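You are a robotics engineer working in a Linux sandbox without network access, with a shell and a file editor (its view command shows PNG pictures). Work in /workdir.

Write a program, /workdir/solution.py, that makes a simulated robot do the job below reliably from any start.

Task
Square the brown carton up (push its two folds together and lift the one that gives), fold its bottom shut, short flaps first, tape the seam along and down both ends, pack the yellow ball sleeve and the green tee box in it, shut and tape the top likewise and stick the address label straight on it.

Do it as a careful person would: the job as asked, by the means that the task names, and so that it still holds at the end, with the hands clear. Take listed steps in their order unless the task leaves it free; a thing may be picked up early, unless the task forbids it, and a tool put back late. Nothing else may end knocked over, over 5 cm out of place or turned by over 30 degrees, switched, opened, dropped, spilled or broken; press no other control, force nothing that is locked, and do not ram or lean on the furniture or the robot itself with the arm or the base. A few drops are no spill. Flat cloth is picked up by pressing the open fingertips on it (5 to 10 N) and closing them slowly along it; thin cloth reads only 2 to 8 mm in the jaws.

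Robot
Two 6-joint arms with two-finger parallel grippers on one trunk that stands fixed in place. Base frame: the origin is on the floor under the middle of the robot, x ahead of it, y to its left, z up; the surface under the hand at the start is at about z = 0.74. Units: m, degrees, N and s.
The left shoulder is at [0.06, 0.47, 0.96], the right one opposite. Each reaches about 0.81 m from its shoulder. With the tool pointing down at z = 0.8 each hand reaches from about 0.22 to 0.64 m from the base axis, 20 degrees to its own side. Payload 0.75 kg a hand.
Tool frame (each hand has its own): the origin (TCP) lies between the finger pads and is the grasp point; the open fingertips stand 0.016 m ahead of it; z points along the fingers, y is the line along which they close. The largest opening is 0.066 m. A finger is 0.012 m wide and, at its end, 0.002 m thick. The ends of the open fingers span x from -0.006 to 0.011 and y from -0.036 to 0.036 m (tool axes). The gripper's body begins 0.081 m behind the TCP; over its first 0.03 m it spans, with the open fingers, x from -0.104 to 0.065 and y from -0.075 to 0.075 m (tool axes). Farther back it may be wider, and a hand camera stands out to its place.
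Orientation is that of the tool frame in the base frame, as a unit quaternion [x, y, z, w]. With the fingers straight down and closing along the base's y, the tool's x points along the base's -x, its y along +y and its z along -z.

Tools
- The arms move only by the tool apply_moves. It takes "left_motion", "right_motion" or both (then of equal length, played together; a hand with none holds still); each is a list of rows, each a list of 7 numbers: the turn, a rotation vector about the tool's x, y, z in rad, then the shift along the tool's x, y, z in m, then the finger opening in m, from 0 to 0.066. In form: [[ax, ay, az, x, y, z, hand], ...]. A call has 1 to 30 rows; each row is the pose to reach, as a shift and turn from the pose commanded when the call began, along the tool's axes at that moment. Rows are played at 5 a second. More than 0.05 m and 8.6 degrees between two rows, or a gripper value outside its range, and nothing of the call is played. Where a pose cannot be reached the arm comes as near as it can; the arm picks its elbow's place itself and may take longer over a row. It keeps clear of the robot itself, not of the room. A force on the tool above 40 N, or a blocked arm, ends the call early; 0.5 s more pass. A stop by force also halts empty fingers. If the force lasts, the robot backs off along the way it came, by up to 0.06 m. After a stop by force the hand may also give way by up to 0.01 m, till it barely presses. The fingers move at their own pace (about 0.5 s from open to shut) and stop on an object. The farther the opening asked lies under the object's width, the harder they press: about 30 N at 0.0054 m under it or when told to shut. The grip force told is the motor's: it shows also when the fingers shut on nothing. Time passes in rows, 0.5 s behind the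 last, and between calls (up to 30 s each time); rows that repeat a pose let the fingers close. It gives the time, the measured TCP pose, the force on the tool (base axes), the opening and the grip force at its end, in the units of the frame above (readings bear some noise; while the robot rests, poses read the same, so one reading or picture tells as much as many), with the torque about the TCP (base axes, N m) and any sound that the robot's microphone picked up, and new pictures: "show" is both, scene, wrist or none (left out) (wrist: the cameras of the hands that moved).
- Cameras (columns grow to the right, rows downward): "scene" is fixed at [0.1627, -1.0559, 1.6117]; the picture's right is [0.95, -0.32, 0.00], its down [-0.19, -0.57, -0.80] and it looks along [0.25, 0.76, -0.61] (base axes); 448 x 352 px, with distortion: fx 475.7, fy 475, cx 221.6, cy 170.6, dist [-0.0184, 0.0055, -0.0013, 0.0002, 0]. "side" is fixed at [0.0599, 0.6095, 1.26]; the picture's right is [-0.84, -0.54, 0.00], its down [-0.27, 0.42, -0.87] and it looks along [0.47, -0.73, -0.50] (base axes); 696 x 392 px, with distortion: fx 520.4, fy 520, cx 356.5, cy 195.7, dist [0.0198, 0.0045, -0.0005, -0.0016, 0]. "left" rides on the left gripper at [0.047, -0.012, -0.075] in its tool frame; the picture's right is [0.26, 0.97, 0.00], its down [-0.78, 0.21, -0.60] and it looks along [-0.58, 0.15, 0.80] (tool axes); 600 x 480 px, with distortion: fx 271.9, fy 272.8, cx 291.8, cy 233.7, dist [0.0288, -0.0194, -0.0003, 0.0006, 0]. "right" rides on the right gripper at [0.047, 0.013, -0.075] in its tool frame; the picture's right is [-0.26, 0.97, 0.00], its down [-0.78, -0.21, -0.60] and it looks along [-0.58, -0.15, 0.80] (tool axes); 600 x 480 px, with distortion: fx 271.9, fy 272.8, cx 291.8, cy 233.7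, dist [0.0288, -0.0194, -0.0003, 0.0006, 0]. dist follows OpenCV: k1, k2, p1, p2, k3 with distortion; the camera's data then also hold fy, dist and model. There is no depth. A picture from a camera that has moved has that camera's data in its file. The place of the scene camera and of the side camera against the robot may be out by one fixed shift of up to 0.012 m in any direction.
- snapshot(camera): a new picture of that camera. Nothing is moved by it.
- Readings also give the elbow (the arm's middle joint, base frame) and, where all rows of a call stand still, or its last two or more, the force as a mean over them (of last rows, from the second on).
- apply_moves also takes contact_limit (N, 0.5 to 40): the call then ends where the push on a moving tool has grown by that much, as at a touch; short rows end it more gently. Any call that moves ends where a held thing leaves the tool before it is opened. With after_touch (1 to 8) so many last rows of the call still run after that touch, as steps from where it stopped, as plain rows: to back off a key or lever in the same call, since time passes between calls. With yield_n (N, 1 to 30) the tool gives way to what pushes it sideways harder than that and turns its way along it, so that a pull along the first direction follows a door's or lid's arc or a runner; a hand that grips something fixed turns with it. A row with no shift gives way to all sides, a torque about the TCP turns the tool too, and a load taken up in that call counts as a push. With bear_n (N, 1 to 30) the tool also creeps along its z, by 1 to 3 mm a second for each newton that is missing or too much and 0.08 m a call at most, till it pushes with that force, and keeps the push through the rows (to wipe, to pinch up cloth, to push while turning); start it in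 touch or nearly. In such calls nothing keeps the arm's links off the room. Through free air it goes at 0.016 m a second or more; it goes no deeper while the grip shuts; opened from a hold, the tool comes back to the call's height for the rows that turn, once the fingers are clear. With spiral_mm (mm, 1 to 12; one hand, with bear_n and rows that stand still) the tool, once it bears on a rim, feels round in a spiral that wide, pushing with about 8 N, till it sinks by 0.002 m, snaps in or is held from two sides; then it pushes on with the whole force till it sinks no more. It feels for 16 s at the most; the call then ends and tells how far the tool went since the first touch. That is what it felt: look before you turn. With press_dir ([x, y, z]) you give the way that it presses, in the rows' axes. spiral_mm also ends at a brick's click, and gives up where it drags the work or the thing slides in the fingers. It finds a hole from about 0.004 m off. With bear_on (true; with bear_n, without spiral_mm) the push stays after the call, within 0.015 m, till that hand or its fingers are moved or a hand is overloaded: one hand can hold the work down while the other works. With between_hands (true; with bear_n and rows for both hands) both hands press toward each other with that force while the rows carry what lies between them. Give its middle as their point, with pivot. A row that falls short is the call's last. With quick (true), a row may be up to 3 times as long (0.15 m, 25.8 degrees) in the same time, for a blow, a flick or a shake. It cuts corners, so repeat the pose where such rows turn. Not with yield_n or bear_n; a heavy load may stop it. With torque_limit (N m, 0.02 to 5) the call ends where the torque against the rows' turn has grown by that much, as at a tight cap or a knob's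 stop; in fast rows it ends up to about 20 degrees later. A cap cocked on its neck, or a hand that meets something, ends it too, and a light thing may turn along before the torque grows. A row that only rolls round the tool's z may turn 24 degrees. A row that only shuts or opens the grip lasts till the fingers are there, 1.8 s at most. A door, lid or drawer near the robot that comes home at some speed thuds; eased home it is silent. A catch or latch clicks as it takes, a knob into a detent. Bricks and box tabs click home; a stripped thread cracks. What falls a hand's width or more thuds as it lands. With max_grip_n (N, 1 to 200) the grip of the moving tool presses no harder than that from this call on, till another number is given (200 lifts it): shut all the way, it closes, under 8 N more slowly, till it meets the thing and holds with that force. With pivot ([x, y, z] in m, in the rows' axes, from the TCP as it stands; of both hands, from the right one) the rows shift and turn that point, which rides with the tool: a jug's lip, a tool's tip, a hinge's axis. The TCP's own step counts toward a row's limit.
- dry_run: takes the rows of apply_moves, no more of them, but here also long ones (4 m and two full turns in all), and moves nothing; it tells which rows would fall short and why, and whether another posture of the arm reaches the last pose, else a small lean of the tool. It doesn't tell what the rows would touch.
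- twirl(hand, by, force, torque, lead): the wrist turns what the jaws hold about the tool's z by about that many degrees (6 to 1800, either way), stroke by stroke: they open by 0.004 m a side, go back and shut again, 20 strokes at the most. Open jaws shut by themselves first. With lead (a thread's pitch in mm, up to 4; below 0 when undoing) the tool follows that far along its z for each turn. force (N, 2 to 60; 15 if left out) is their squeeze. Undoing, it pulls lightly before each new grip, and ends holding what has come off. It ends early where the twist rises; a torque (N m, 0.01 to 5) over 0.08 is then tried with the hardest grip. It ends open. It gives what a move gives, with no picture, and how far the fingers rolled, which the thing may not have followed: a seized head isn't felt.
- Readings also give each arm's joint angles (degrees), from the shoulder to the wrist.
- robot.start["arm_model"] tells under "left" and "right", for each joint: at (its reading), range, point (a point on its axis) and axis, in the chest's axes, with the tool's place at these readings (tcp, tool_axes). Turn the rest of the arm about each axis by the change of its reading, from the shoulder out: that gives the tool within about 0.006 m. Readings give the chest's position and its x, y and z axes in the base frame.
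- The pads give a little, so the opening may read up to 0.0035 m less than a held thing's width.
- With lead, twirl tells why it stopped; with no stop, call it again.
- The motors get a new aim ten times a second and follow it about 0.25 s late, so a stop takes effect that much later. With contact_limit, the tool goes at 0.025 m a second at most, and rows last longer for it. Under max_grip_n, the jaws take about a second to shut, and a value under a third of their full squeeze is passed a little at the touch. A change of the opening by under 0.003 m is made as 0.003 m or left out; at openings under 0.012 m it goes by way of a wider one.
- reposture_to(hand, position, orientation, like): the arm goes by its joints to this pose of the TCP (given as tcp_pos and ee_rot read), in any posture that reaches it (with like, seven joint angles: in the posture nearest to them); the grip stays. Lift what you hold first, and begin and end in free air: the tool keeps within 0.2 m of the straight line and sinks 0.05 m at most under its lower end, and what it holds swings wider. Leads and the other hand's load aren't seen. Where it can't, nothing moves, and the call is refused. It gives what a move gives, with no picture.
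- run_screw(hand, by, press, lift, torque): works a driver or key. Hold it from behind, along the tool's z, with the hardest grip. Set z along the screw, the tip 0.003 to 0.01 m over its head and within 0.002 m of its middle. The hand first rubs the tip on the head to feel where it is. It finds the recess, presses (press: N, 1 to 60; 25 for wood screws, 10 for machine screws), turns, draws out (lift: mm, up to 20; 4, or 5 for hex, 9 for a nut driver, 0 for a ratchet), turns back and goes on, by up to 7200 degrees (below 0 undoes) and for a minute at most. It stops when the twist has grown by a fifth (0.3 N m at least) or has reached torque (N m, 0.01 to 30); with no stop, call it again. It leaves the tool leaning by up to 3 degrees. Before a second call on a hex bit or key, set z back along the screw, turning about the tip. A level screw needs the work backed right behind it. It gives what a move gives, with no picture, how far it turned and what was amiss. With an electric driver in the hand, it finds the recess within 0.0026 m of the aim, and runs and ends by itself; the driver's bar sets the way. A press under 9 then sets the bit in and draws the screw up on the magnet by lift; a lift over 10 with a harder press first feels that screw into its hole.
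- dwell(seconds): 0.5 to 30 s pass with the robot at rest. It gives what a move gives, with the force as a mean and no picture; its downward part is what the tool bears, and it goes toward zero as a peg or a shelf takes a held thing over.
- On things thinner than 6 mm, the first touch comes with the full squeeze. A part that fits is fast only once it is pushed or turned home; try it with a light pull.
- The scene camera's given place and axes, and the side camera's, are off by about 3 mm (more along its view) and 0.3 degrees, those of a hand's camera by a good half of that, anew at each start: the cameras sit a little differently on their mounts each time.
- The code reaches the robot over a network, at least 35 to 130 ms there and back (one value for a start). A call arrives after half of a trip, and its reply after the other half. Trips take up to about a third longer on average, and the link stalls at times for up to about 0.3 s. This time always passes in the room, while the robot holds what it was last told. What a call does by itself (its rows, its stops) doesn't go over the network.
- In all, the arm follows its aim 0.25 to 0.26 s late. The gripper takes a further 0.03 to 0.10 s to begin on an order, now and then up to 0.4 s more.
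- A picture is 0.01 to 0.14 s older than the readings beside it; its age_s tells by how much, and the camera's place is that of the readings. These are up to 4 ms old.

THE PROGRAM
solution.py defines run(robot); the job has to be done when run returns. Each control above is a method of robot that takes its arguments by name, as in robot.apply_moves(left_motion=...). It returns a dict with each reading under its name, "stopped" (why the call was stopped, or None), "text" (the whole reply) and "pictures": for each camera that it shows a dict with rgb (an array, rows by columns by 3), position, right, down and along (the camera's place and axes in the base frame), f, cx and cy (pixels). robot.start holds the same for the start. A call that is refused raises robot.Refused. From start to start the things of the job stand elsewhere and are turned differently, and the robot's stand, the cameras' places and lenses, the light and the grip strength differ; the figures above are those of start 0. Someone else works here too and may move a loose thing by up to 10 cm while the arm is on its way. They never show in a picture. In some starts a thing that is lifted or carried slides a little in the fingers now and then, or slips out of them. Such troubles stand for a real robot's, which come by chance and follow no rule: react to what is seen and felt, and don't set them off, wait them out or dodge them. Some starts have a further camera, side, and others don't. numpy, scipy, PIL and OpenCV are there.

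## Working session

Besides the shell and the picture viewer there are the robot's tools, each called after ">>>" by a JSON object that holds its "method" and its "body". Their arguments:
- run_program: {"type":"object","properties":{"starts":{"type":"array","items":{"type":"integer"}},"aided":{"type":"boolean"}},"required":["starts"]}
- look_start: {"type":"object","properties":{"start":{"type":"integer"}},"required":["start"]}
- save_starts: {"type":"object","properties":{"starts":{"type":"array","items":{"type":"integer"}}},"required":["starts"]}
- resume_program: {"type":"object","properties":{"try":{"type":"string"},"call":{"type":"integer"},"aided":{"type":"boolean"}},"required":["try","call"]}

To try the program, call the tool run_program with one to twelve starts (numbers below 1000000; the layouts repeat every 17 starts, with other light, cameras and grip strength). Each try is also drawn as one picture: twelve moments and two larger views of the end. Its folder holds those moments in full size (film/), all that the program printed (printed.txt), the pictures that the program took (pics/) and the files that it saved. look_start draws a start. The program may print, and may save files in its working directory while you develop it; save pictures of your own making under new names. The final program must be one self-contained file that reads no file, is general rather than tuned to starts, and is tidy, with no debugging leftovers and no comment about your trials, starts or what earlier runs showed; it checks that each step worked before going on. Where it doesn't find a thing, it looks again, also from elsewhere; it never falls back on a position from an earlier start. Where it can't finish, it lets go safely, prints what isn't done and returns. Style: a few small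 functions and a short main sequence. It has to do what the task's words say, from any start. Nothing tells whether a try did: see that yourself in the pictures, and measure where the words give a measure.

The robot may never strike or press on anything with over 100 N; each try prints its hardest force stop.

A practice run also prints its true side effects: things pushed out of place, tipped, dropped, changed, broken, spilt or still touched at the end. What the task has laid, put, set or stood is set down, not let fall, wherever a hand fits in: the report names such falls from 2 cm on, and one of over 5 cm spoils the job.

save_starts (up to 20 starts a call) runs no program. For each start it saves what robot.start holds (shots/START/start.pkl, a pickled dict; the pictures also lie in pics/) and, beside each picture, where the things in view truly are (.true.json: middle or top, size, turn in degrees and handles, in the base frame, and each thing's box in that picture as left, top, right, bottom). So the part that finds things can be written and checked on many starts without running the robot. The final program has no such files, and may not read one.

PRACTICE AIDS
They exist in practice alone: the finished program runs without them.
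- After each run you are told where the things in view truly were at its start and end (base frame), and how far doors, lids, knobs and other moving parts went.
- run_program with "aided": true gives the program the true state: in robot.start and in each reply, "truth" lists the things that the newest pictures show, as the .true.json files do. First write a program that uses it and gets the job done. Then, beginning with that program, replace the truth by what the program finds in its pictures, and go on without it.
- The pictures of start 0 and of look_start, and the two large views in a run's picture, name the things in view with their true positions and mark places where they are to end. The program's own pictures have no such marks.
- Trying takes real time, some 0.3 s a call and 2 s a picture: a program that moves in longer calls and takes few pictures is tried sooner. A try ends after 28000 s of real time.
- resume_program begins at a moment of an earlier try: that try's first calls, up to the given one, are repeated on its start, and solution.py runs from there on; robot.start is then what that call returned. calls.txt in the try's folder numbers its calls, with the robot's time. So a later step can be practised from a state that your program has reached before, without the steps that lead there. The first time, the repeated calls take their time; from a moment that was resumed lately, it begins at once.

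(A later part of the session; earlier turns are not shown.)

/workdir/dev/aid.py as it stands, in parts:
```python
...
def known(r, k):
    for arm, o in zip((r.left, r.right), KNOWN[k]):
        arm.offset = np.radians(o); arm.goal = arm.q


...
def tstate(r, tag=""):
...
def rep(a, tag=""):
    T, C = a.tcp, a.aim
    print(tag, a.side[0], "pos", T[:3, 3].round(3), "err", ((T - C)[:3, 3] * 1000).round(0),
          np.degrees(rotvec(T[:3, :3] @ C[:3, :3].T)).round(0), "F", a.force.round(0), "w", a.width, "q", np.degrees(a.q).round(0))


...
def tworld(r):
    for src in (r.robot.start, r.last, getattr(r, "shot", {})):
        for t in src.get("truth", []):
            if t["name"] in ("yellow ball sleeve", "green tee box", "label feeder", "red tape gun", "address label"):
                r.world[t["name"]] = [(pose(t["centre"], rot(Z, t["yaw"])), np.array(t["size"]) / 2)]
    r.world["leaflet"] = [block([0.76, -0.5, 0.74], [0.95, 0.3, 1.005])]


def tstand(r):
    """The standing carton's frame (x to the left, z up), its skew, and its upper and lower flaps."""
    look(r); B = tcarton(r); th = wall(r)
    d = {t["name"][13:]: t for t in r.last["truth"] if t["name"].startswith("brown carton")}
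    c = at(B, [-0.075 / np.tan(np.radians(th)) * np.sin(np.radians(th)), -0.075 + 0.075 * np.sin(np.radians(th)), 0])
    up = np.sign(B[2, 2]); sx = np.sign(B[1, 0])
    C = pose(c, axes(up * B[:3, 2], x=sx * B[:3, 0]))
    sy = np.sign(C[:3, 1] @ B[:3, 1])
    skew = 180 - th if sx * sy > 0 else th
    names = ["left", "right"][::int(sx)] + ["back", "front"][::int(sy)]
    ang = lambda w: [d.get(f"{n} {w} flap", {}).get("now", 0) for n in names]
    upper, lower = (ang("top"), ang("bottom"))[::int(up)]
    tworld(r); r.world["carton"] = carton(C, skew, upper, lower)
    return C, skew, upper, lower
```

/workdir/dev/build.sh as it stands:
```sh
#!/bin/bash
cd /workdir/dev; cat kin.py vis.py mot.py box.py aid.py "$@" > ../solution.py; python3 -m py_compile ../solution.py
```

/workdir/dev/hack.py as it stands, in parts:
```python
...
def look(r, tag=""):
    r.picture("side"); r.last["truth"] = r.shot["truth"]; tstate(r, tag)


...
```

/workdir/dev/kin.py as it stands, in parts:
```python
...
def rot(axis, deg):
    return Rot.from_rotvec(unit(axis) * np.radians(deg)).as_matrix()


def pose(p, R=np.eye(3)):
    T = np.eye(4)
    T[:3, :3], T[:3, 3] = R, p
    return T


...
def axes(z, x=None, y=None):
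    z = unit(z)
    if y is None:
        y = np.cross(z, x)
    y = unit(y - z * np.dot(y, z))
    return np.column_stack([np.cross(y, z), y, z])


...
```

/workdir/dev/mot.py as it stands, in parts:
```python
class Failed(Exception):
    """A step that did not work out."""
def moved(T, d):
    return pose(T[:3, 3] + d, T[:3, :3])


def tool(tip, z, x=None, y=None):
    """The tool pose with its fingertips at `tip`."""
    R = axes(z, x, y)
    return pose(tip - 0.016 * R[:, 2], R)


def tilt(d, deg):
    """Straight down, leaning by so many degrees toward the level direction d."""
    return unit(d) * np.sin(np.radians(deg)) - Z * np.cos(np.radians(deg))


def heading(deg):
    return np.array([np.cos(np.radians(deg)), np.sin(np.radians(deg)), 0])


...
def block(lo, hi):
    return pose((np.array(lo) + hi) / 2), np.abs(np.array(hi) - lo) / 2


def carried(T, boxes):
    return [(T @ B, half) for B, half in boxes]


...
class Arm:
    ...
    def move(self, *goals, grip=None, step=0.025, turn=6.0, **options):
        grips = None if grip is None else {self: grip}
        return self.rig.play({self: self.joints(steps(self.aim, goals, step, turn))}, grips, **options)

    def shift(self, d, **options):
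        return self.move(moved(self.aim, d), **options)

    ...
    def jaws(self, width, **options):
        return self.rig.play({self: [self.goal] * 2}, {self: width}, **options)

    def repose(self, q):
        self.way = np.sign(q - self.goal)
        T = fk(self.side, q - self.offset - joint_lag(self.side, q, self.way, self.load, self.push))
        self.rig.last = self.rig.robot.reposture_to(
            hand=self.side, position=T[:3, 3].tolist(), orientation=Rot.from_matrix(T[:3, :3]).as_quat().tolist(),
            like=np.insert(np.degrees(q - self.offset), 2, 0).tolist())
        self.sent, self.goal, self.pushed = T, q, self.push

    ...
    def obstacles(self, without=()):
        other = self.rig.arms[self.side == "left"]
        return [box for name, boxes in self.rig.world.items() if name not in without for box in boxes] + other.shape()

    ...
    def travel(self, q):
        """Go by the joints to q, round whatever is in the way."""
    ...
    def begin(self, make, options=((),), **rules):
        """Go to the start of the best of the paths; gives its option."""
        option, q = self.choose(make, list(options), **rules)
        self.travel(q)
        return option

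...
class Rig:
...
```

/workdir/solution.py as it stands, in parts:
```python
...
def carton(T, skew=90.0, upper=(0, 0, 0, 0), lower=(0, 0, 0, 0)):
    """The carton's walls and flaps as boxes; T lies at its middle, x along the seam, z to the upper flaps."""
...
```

View /workdir/v/a.png

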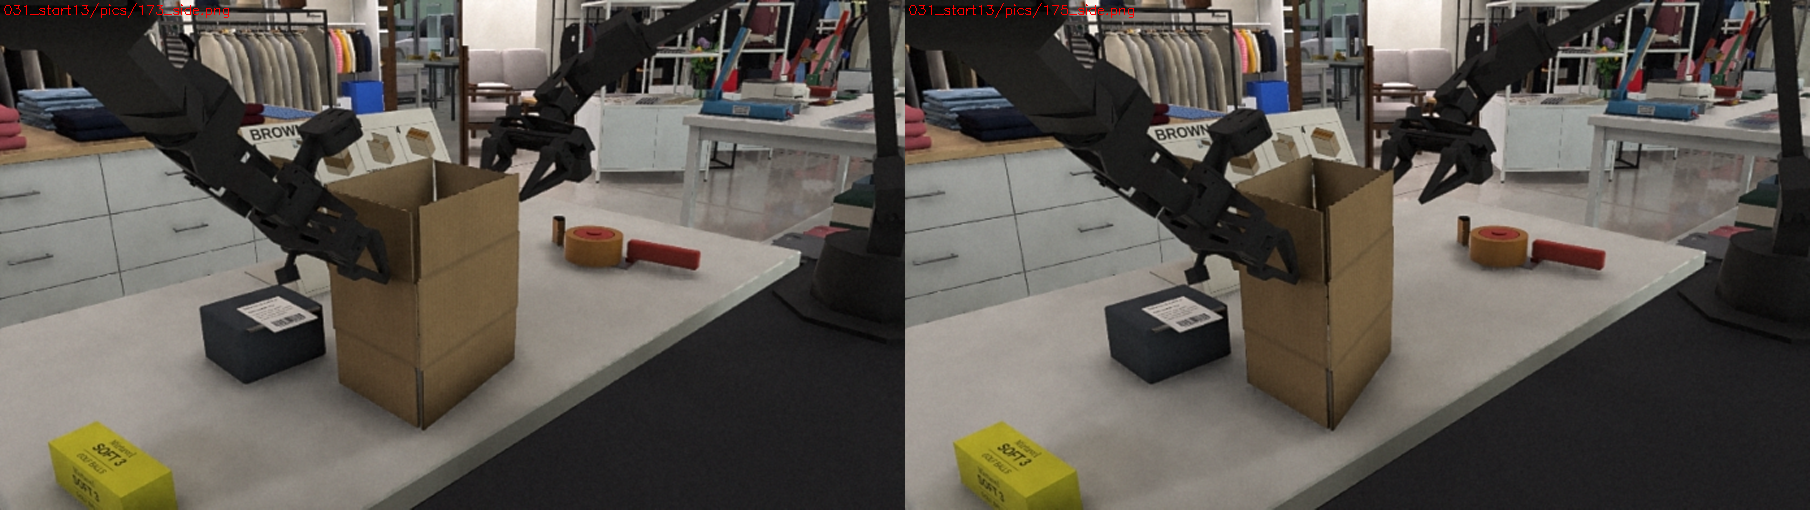

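```bash
cd /workdir
cat > dev/box.py <<'E'


LENGTH, WIDTH, HEIGHT, FLAP, CARD = 0.21, 0.15, 0.101, 0.0755, 0.003


class Carton:
    """T lies at its middle, x along the seam, z to the upper flaps. Its sides are 0 and 1 (+x, -x), 2 and 3 (+y, -y)."""

    def __init__(self, T, skew=90.0, upper=(0, 0, 0, 0), lower=(0, 0, 0, 0)):
        self.T, self.skew, self.upper, self.lower = T, skew, list(upper), list(lower)

    def wall(self, side):
        """A frame at the middle of a wall's inner face: x along it, y inward."""
        e = heading(self.skew)
        p, d = ((LENGTH / 2 * X, e), (-LENGTH / 2 * X, -e), (WIDTH / 2 * e, -X), (-WIDTH / 2 * e, X))[side]
        return self.T @ pose(p, axes(Z, x=d))

    def hinge(self, side, fold=0.0, up=1):
        """A flap's frame: x along its crease, z along the flap to its end, y to its inner side."""
        return self.wall(side) @ pose(up * (HEIGHT / 2 - 0.004 * (side < 2)) * Z, rot(Y, 90 - 90 * up) @ rot(X, -fold))

    def boxes(self, without=None):
        out = []
        for side, half in enumerate((WIDTH / 2, WIDTH / 2, LENGTH / 2, LENGTH / 2)):
            out += carried(self.wall(side), [block([-half, -CARD, -HEIGHT / 2], [half, 0, HEIGHT / 2])])
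            flap = [block([0.004 * (side < 2) - half, -CARD, 0], [half - 0.004 * (side < 2), 0, FLAP])]
            out += carried(self.hinge(side, self.lower[side], -1), flap)
            if side != without:
                out += carried(self.hinge(side, self.upper[side]), flap)
        return out
E
python3 - <<'E'
s=open('/workdir/dev/aid.py').read()
s=s.replace('''    tworld(r); r.world["carton"] = carton(C, skew, upper, lower)
    return C, skew, upper, lower''','''    box = Carton(C, skew, upper, lower)
    tworld(r); r.world["carton"] = box.boxes()
    return box''')
open('/workdir/dev/aid.py','w').write(s)
E
cat > dev/fold.py <<'E'


SPRING = 24


def around(arm, box, side):
    return arm.obstacles(["carton"]) + box.boxes(side)


def on_end(x, lean, k, back=0.0, depth=0.028):
    """The tool's pose in a flap's frame, its jaws over the flap's end."""
    z = rot(Y, lean) @ -Z
    return tool(np.array([x, -CARD / 2, FLAP - depth]) - back * z, z, y=k * Y)


def grip_flap(arm, T):
    arm.jaws(0.035)
    arm.move(T, step=0.015)
    arm.jaws(0)
    if arm.width < 0.001:
        raise Failed("a flap was missed")


def let_go(arm, back=0.06, width=0.035):
    arm.jaws(width)
    arm.move(arm.aim @ pose(-back * Z), step=0.015)


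def crease(r, box, side, folds):
    """Break a flap's crease by bending it in the jaws."""
    arm = r.right
    bent = lambda x, lean, k, to, phis: [moved(box.hinge(side, phi), 0.002 * Z) @ on_end(x, lean, k) for phi in phis]
    make = lambda *o: [box.hinge(side, box.upper[side]) @ on_end(*o[:3], 0.06), *bent(*o, np.linspace(box.upper[side], o[3], 4))]
    o = arm.begin(make, product((-0.035, 0, 0.035), (-30, -15, 0, 15, 30), (1, -1), folds), boxes=around(arm, box, side),
                  penalty=lambda x, lean, k, to: (lean / 90) ** 2 - to / 25 + 3, margin=0.008)
    grip_flap(arm, box.hinge(side, box.upper[side]) @ on_end(*o[:3])); rep(arm)
    arm.move(*bent(*o, np.linspace(box.upper[side], o[3], 12))); look(r, "creased"); rep(arm)
    arm.move(*bent(*o, np.linspace(o[3], o[3] - SPRING, 5)))
    box.upper[side] = o[3] - SPRING
    let_go(arm); tstate(r, "let go")
    r.world["carton"] = box.boxes()


def hold(r, arm, box, side, places):
    make = lambda *o: [box.hinge(side, box.upper[side]) @ on_end(*o, back) for back in (0.06, 0)]
    o = arm.begin(make, product(places, (-45, -30, -15, 15, 30, 45), (1, -1)),
                  penalty=lambda x, lean, k: ((lean - 35 * np.sign(x)) / 60) ** 2)
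    grip_flap(arm, make(*o)[1])


def pushing(box, side, x, sway, lean, k, folds, off=0.0, radius=0.06):
    """Tool poses with the shut fingertips on a flap's outer face."""
    z = rot(Y, sway) @ tilt(Y, lean)
    return [box.hinge(side) @ tool(rot(X, -phi) @ np.array([x, -CARD - 0.002 - off, radius]), z, x=k * X) for phi in folds]


def push(r, arm, box, side, to, places, radius=0.06):
    first = box.upper[side]
    path = lambda o, folds, off=0.0: pushing(box, side, *o, folds, off, radius)
    make = lambda *o: path(o, [first], 0.045) + path(o, np.linspace(first, to, 5))
    o = arm.begin(make, product(places, (-30, -15, 0, 15, 30), (15, 30), (1, -1)), boxes=around(arm, box, side), margin=0.008)
    arm.jaws(0)
    arm.move(*path(o, [first], 0.008))
    for phi in np.r_[np.arange(first + 15, to, 15), to]:
        arm.move(*path(o, [phi - 10, phi - 5, phi]), step=0.004); tstate(r, "push %d" % phi)
    look(r); rep(r.left); rep(r.right)
    arm.move(*path(o, np.linspace(to, 60, 8)), step=0.01); tstate(r, "back")
    box.upper[side] = 88
    r.world["carton"] = box.boxes()
    arm.shift(0.08 * Z)
E
cat > dev/e3.py <<'E'


def run(robot):
    r = Rig(robot); known(r, 13)
    le, ri = r.arms
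    ri.repose(ri.goal); le.repose(le.goal)
    crease(r, tstand(r), 1, (35, 42, 48))
    crease(r, tstand(r), 0, (35, 42, 48))
    box = tstand(r); ri.travel(np.radians([0, 0, 90, 0, 80, 0]))
    hold(r, le, box, 2, (-0.065,))
    push(r, ri, box, 1, 115, (-0.035, -0.02, 0), 0.055)
    let_go(le); look(r)
E
cd dev && ./build.sh hack.py fold.py e3.py; time python3 mock.py ../runs/031_start13 | tail -13; grep -E "choose|travel" /tmp/mock/log.txt
```

```text
MOCK ok 53 calls 89 s
choose right (0.035, -30, 1, 48) cost 1.25 room 10 [ 45.   7.  93. -27.  64.  63.]
travel right 2 [0.032 0.023]
choose right (0.035, 30, 1, 42) cost 1.94 room 4 [  68.   43.   36.  -29.   94. -107.]
travel right 4 [0.028 0.015]
travel right 2 [0.008 0.065]
choose left (-0.065, -30, 1) cost 0.04 room 44 [ 50.  22.  70.  21.  66. -44.]
travel left 1 [0.065 0.023]
choose right (-0.035, 15, 30, 1) cost 0.09 room 8 [  16.    7.  102. -145.  -73.   10.]
travel right 12 [0.065 0.026]
real	0m2.406s
user	0m2.448s
sys	0m0.068s
```

```bash
cd /workdir && ls && ls dev
```

```text
__pycache__
dev
last.sh
mont.py
pics
runs
shots
solution.py
start0
v
aid.py
box.py
build.sh
c13.pkl
dbg.py
e1.py
e2.py
e3.py
e4.py
e5.py
fold.py
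hack.py
kin.py
mock.py
mot.py
old_back.py
old_hold.py
standup.py
t0.py
t1.py
t2.py
t3.py
t4.py
t5.py
t6.py
vis.py
viz.py
```

```bash
cd /workdir/dev && cat kin.py mot.py box.py
```

```text
from itertools import product

import numpy as np
import cv2
from scipy.spatial.transform import Rotation as Rot

SIDES = ("left", "right")
SIGN = {"left": -1.0, "right": 1.0}
SHOULDER = {"left": np.array([0.06, 0.47, 0.96]), "right": np.array([0.06, -0.47, 0.96])}
Q_LO = np.radians([-175, -104, 2, -175, -105, -175])
Q_HI = np.radians([175, 70, 178, 175, 126, 175])
TABLE = 0.74
X, Y, Z = np.eye(3)
OPEN = 0.066


def unit(v):
    v = np.asarray(v, float)
    return v / np.linalg.norm(v)


def rot(axis, deg):
    return Rot.from_rotvec(unit(axis) * np.radians(deg)).as_matrix()


def pose(p, R=np.eye(3)):
    T = np.eye(4)
    T[:3, :3], T[:3, 3] = R, p
    return T


def inv(T):
    return pose(-T[:3, :3].T @ T[:3, 3], T[:3, :3].T)


def at(T, p):
    return np.asarray(p, float) @ T[:3, :3].T + T[:3, 3]


def axes(z, x=None, y=None):
    z = unit(z)
    if y is None:
        y = np.cross(z, x)
    y = unit(y - z * np.dot(y, z))
    return np.column_stack([np.cross(y, z), y, z])


def rotvec(R):
    return Rot.from_matrix(R).as_rotvec()


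def angle(A, B):
    return np.degrees(np.linalg.norm(rotvec(A[:3, :3].T @ B[:3, :3])))


def blend(A, B, s):
    R = A[:3, :3] @ Rot.from_rotvec(s * rotvec(A[:3, :3].T @ B[:3, :3])).as_matrix()
    return pose((1 - s) * A[:3, 3] + s * B[:3, 3], R)


def rz(a):
    c, s = np.cos(a), np.sin(a)
    return np.array([[c, -s, 0], [s, c, 0], [0, 0, 1]])


def ry(a):
    c, s = np.cos(a), np.sin(a)
    return np.array([[c, 0, s], [0, 1, 0], [-s, 0, c]])


def fk(side, q, chain=False):
    s = SIGN[side]
    R = rz(s * q[0]) @ ry(q[1])
    elbow = SHOULDER[side] + R @ [0.0595, 0, 0.3]
    R = R @ ry(q[2])
    wrist = elbow + 0.3 * R[:, 2]
    R = R @ rz(s * q[3]) @ ry(q[4]) @ rz(s * q[5])
    T = pose(wrist + 0.2 * R[:, 2], R)
    return (T, elbow, wrist) if chain else T


def ik_all(side, T):
    s = SIGN[side]
    w = T[:3, 3] - 0.2 * T[:3, 2] - SHOULDER[side]
    upper, bend = np.hypot(0.0595, 0.3), np.arctan2(0.0595, 0.3)
    d = np.linalg.norm(w)
    c = (d * d - upper ** 2 - 0.09) / (0.6 * upper)
    if abs(c) > 1:
        return []
    g = np.arccos(c)
    q2 = np.arctan2(np.hypot(w[0], w[1]), w[2]) - np.arctan2(0.3 * np.sin(g), upper + 0.3 * c) - bend
    yaw, q3 = np.arctan2(w[1], w[0]), g + bend
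    M = (rz(yaw) @ ry(q2 + q3)).T @ T[:3, :3]
    out = []
    for f in (1, -1):
        q5 = f * np.arccos(np.clip(M[2, 2], -1, 1))
        q4, q6 = np.arctan2(f * M[1, 2], f * M[0, 2]), np.arctan2(f * M[2, 1], -f * M[2, 0])
        q = np.array([s * yaw, q2, q3, s * q4, q5, s * q6])
        if np.all(q >= Q_LO) and np.all(q <= Q_HI):
            out.append(q)
    return out


def ik(side, T, near):
    found = ik_all(side, T)
    return min(found, key=lambda q: np.abs(q - near).sum()) if found else None


class Failed(Exception):
    """A step that did not work out."""


def moved(T, d):
    return pose(T[:3, 3] + d, T[:3, :3])


def tool(tip, z, x=None, y=None):
    """The tool pose with its fingertips at `tip`."""
    R = axes(z, x, y)
    return pose(tip - 0.016 * R[:, 2], R)


def tilt(d, deg):
    """Straight down, leaning by so many degrees toward the level direction d."""
    return unit(d) * np.sin(np.radians(deg)) - Z * np.cos(np.radians(deg))


def heading(deg):
    return np.array([np.cos(np.radians(deg)), np.sin(np.radians(deg)), 0])


def bearing(v):
    return np.degrees(np.arctan2(v[1], v[0]))


def steps(A, goals, step=0.025, turn=6.0):
    out = []
    for B in goals:
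        n = int(np.ceil(max(np.linalg.norm((A - B)[:3, 3]) / step, angle(A, B) / turn, 1)))
        out += [blend(A, B, (k + 1) / n) for k in range(n)]
        A = B
    return out


def joint_lag(side, q, way, load, push):
    """How far each joint rests from its command: last moved that `way`, carrying `load` kg, pushing with that force."""
    def work(q):
        T, elbow, wrist = fk(side, q, True)
        weight = 9.8 * (1.1 * elbow[2] + 0.9 * wrist[2] + 0.9 * (T[2, 3] - 0.09 * T[2, 2]))
        return np.array([weight, T[:3, 3] @ (push + 9.8 * load * Z)])
    own, outer = np.array([work(q) - work(q + 1e-4 * u) for u in np.eye(6)]).T / 1e-4
    friction = [0.1, 0.12, 0.2, 0.22, 0.22, 0.2] + np.abs(own) * [0, 0.06, 0.055, 0, 0, 0]
    return np.radians(own * [0, 0.106, 0.105, 0.5, 0.33, 0] + outer * [0.72, 0.17, 0.17, 0.55, 0.4, 0.5] - way * friction)


def block(lo, hi):
    return pose((np.array(lo) + hi) / 2), np.abs(np.array(hi) - lo) / 2


def carried(T, boxes):
    return [(T @ B, half) for B, half in boxes]


def skin(boxes, spacing=0.016):
    """Points all over the surfaces of the boxes."""
    out = []
    for T, half in boxes:
        grid = np.stack(np.meshgrid(*[np.linspace(-1, 1, int(2 * h / spacing) + 2) for h in half]), -1).reshape(-1, 3)
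        out.append(at(T, grid[np.abs(grid).max(1) == 1] * half))
    return np.vstack(out)


def gap(points, boxes):
    """The least distance from the points to the boxes; below 0 where a point lies inside."""
    least, middle = 0.1, (points.max(0) + points.min(0)) / 2
    spread = np.linalg.norm(points - middle, axis=1).max()
    for T, half in boxes:
        if np.linalg.norm(np.maximum(np.abs((middle - T[:3, 3]) @ T[:3, :3]) - half, 0)) < spread + least:
            d = np.abs((points - T[:3, 3]) @ T[:3, :3]) - half
            least = min(least, (np.linalg.norm(np.maximum(d, 0), axis=1) + np.minimum(d.max(1), 0)).min())
    return least


BODY = [block([-0.022, -0.075, -0.072], [0.022, 0.075, -0.1]), block([0.022, -0.03, -0.073], [0.065, 0.03, -0.1]),
        block([-0.115, -0.035, -0.09], [-0.04, 0.035, -0.137]), block([-0.03, -0.03, -0.1], [0.03, 0.03, -0.22])]
BODY_SKIN = skin(BODY)


def fingers(width):
    return [block([-x, s * width / 2, z0], [x, s * (width / 2 + y), z1]) for s in (1, -1)
            for x, y, z0, z1 in ((0.01, 0.006, 0.016, -0.005), (0.018, 0.015, -0.005, -0.03), (0.026, 0.024, -0.03, -0.072))]


def limbs(side, q):
    """The forearm and the upper arm, as boxes."""
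    _, elbow, wrist = fk(side, q, True)
    return [(pose((a + b) / 2, axes(b - a, y=np.cross(b - a, Z + 1e-3 * X))), np.array([0.03, 0.03, np.linalg.norm(b - a) / 2 + 0.02]))
            for a, b in ((elbow, wrist), (SHOULDER[side], elbow))]


def postures(side, path):
    """The ways in which an arm can follow a path: how awkward each is, and its joint angles."""
    poses = steps(path[0], path[1:], 0.025, 10)
    for first in ik_all(side, path[0]):
        qs = [first]
        for T in poses:
            qs.append(ik(side, T, qs[-1]))
            if qs[-1] is None or np.abs(qs[-1] - qs[-2]).max() > 0.8:
                break
        else:
            qs = np.array(qs)
            room = np.minimum(qs - Q_LO, Q_HI - qs).min(0) - [0, 0, 0.2, 0, 0, 0]
            if room.min() > 0.1:
                tight = np.maximum(0.35 - np.r_[room, np.abs(qs[:, 4]).min()], 0)
                yield 20 * tight @ tight + 0.03 * np.abs(qs[:, [3, 5]]).max(0).sum(), qs


class Arm:
    """One arm. Poses are true ones; `offset` is what its joint readings lack."""

    def __init__(self, rig, side):
        self.rig, self.side = rig, side
        self.offset, self.mount, self.load, self.cargo = np.zeros(6), np.eye(4), 0.0, []
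        self.way, self.push, self.pushed = np.zeros(6), np.zeros(3), np.zeros(3)
        self.sent = self.read
        self.goal = self.q
        self.grip = OPEN if self.width > 0.06 else 0.0

    def reading(self, name):
        return self.rig.last[f"{self.side}_{name}"]

    read = property(lambda self: pose(self.reading("tcp_pos"), Rot.from_quat(self.reading("ee_rot")).as_matrix()))
    q = property(lambda self: np.radians(np.delete(self.reading("joint angles"), 2)) + self.offset)
    tcp = property(lambda self: fk(self.side, self.q) @ inv(fk(self.side, self.q - self.offset)) @ self.read)
    aim = property(lambda self: fk(self.side, self.goal))
    width = property(lambda self: self.reading("width"))
    force = property(lambda self: np.array(self.reading("wrist_force")))

    def joints(self, path, q=None):
        q, out = self.goal if q is None else q, []
        for T in path:
            q = ik(self.side, T, q)
            if q is None:
                raise Failed(f"the {self.side} hand cannot reach {T[:3, 3].round(3)}")
            out.append(q)
        return out

    def commands(self, qs):
        """The poses to ask for, so that the arm gets to these joint angles in spite of sag and friction."""
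        out, way, q0 = [], self.way, self.goal
            way = np.clip(way + (q - q0) / 0.003, -1, 1)
            push = self.pushed + (self.push - self.pushed) * (k + 1) / len(qs)
            out.append((q, way, fk(self.side, q - self.offset - joint_lag(self.side, q, way, self.load, push))))
            q0 = q
        return out

    def move(self, *goals, grip=None, step=0.025, turn=6.0, **options):
        grips = None if grip is None else {self: grip}
        return self.rig.play({self: self.joints(steps(self.aim, goals, step, turn))}, grips, **options)

    def shift(self, d, **options):
        return self.move(moved(self.aim, d), **options)

    def touch(self, d, limit=5.0):
        return self.shift(d, step=0.005, contact_limit=limit)

    def jaws(self, width, **options):
        return self.rig.play({self: [self.goal] * 2}, {self: width}, **options)

    def repose(self, q):
        self.way = np.sign(q - self.goal)
        T = fk(self.side, q - self.offset - joint_lag(self.side, q, self.way, self.load, self.push))
        self.rig.last = self.rig.robot.reposture_to(
            hand=self.side, position=T[:3, 3].tolist(), orientation=Rot.from_matrix(T[:3, :3]).as_quat().tolist(),
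            like=np.insert(np.degrees(q - self.offset), 2, 0).tolist())
        self.sent, self.goal, self.pushed = T, q, self.push

    def shape(self, q=None):
        q = self.goal if q is None else q
        return carried(fk(self.side, q), BODY + fingers(self.width) + self.cargo) + limbs(self.side, q)

    def obstacles(self, without=()):
        other = self.rig.arms[self.side == "left"]
        return [box for name, boxes in self.rig.world.items() if name not in without for box in boxes] + other.shape()

    def room(self, qs, boxes, whole=False):
        """How near the arm comes to the boxes; the fingers and what they hold count only if `whole`."""
        hand = np.vstack([BODY_SKIN, skin(fingers(self.width) + self.cargo)]) if whole else BODY_SKIN
        least = np.inf
        for q in qs:
            T, elbow, wrist = fk(self.side, q, True)
            least = min(least, gap(at(T, hand), boxes), gap(np.linspace(elbow, wrist, 9), boxes) - 0.035)
        return least

    def choose(self, make, options, boxes=None, penalty=lambda *option: 0.0, margin=0.012):
        """The option whose path, make(*option), is easiest and clearest; gives it with its first joint angles."""
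        boxes = self.obstacles() if boxes is None else boxes
        found = [(cost + penalty(*o), o, qs) for o in options for cost, qs in postures(self.side, make(*o))]
        best = np.inf, None, None, None
        for cost, option, qs in sorted(found, key=lambda f: f[0]):
            if cost >= best[0]:
                break
            room = self.room(qs, boxes)
            cost += 2 * (max(margin - room, 0) / margin) ** 2
            if cost < best[0]:
                best = cost, option, qs[0], room
        if best[1] is None:
            raise Failed(f"the {self.side} hand cannot reach {make(*options[0])[-1][:3, 3].round(3)}")
        print("choose", self.side, best[1], "cost %.2f room %.0f" % (best[0], best[3] * 1000), np.degrees(best[2]).round())
        return best[1], best[2]

    def travel(self, q):
        """Go by the joints to q, round whatever is in the way."""
        boxes, rng = self.obstacles(), np.random.default_rng(0)
        ends = [self.room([e], boxes, True) for e in (self.goal, q)]

        def clear(a, b, first, last):
            n = int(np.abs((b - a) * [8, 8, 6, 3, 3, 2]).sum() * 3) + 2
            need = np.minimum(0.03, np.minimum(first + 0.004 * np.arange(n), last + 0.004 * np.arange(n)[::-1]) - 0.002)
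            line = np.linspace(a, b, n)
            return all(self.room([line[i]], boxes, True) >= need[i] for i in rng.permutation(n))

        def lifted(a, scale):
            via = a + scale * rng.normal(size=6) * [0.5, 0.3, 0.3, 0.6, 0.6, 0.6] - scale * np.array([0, 0.4, 0.15, 0, 0, 0])
            return np.clip(via, Q_LO + [0, 0.9, 0.3, 0.1, 0.1, 0.1], Q_HI - [0, 0.1, 0.5, 0.1, 0.1, 0.1])

        for trial in range(300):
            scale = 0.25 + trial / 200
            vias = [] if trial == 0 else [lifted((self.goal + q) / 2, scale)] if trial % 2 else [lifted(self.goal, scale), lifted(q, scale)]
            route, rooms = [self.goal, *vias, q], [ends[0]] + [0.1] * len(vias) + [ends[1]]
            if all(self.room([v], boxes, True) > 0.03 for v in vias) and all(map(clear, route, route[1:], rooms, rooms[1:])):
                print("travel", self.side, trial, np.round(ends, 3))
                for a, b in zip(route, route[1:]):
                    n = int(np.abs(b - a).max() / 1.3) + 1
                    for k in range(n):
                        self.repose(a + (b - a) * (k + 1) / n)
                return
        raise Failed(f"the {self.side} arm finds no free way")

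    def begin(self, make, options=((),), **rules):
        """Go to the start of the best of the paths; gives its option."""
        option, q = self.choose(make, list(options), **rules)
        self.travel(q)
        return option

    def look(self):
        view = View(self.rig.picture(self.side), self.read, self.width)
        view.T, view.tcp = self.tcp @ inv(self.read) @ view.T @ self.mount, self.tcp
        return view


class Rig:
    def __init__(self, robot):
        self.robot, self.last = robot, robot.start
        self.world = {"table": [block([0, -2, 0], [2, 2, TABLE])], "stand": [block([-0.3, -0.6, 0], [0.19, 0.6, 0.83])]}
        self.arms = self.left, self.right = Arm(self, "left"), Arm(self, "right")

    def picture(self, camera):
        self.shot = self.robot.snapshot(camera=camera)
        return self.shot["pictures"][camera]

    def play(self, paths, grips=None, **options):
        """Play joint paths (arm: list of joint angles) together; gives the reason of a stop, or None."""
        n = max(map(len, paths.values()))
        plan = {arm: arm.commands(list(qs) + [qs[-1]] * (n - len(qs))) for arm, qs in paths.items()}
        widths = {arm: np.broadcast_to((grips or {}).get(arm, arm.grip), n) for arm in paths}
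        rows = {arm: [] for arm in paths}
        for i in range(n):
            before = {arm: rows[arm][-1][2] if rows[arm] else arm.sent for arm in paths}
            parts = max(len(steps(before[arm], [plan[arm][i][2]], 0.048, 8.3)) for arm in paths)
            for arm in paths:
                q, way, T = plan[arm][i]
                rows[arm] += [(q, way, blend(before[arm], T, (k + 1) / parts), widths[arm][i]) for k in range(parts)]
        for i in range(0, len(next(iter(rows.values()))), 30):
            motion = {}
            for arm in paths:
                deltas = [(inv(arm.sent) @ T, w) for _, _, T, w in rows[arm][i:i + 30]]
                motion[arm.side + "_motion"] = [np.r_[rotvec(D[:3, :3]), D[:3, 3], w].tolist() for D, w in deltas]
            self.last = self.robot.apply_moves(**motion, **options)
            why = self.last["stopped"]
            for arm in paths:
                arm.goal, arm.way, arm.sent, arm.grip = rows[arm][i:i + 30][-1]
                arm.pushed = arm.push
                if why:
                    arm.goal, arm.way, arm.push, arm.pushed = arm.q, np.zeros(6), np.zeros(3), np.zeros(3)
                    arm.sent = arm.commands([arm.q])[0][2] if "row's line" in why else arm.read
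            if why:
                print("STOP", why[:100])
                return why

    def both(self, *pairs, step=0.025, turn=6.0, grips=None, **options):
        """Move the hands together through pairs of poses (left, right)."""
        paths = [self.left.aim], [self.right.aim]
        for pair in pairs:
            n = max(len(steps(path[-1], [T], step, turn)) for path, T in zip(paths, pair))
            for path, T in zip(paths, pair):
                path += [blend(path[-1], T, (k + 1) / n) for k in range(n)]
        return self.play({arm: arm.joints(path[1:]) for arm, path in zip(self.arms, paths)}, grips, **options)


CAM = {s: pose([0.047, 0.0125 * SIGN[s], -0.075],
               axes([-0.58, -0.15 * SIGN[s], 0.80], x=[-0.26 * SIGN[s], 0.97, 0])) for s in SIDES}


LENGTH, WIDTH, HEIGHT, FLAP, CARD = 0.21, 0.15, 0.101, 0.0755, 0.003


class Carton:
    """T lies at its middle, x along the seam, z to the upper flaps. Its sides are 0 and 1 (+x, -x), 2 and 3 (+y, -y)."""

    def __init__(self, T, skew=90.0, upper=(0, 0, 0, 0), lower=(0, 0, 0, 0)):
        self.T, self.skew, self.upper, self.lower = T, skew, list(upper), list(lower)

    def wall(self, side):
        """A frame at the middle of a wall's inner face: x along it, y inward."""
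        e = heading(self.skew)
        p, d = ((LENGTH / 2 * X, e), (-LENGTH / 2 * X, -e), (WIDTH / 2 * e, -X), (-WIDTH / 2 * e, X))[side]
        return self.T @ pose(p, axes(Z, x=d))

    def hinge(self, side, fold=0.0, up=1):
        """A flap's frame: x along its crease, z along the flap to its end, y to its inner side."""
        return self.wall(side) @ pose(up * (HEIGHT / 2 - 0.004 * (side < 2)) * Z, rot(Y, 90 - 90 * up) @ rot(X, -fold))

    def boxes(self, without=None):
        out = []
        for side, half in enumerate((WIDTH / 2, WIDTH / 2, LENGTH / 2, LENGTH / 2)):
            out += carried(self.wall(side), [block([-half, -CARD, -HEIGHT / 2], [half, 0, HEIGHT / 2])])
            flap = [block([0.004 * (side < 2) - half, -CARD, 0], [half - 0.004 * (side < 2), 0, FLAP])]
            out += carried(self.hinge(side, self.lower[side], -1), flap)
            if side != without:
                out += carried(self.hinge(side, self.upper[side]), flap)
        return out
```

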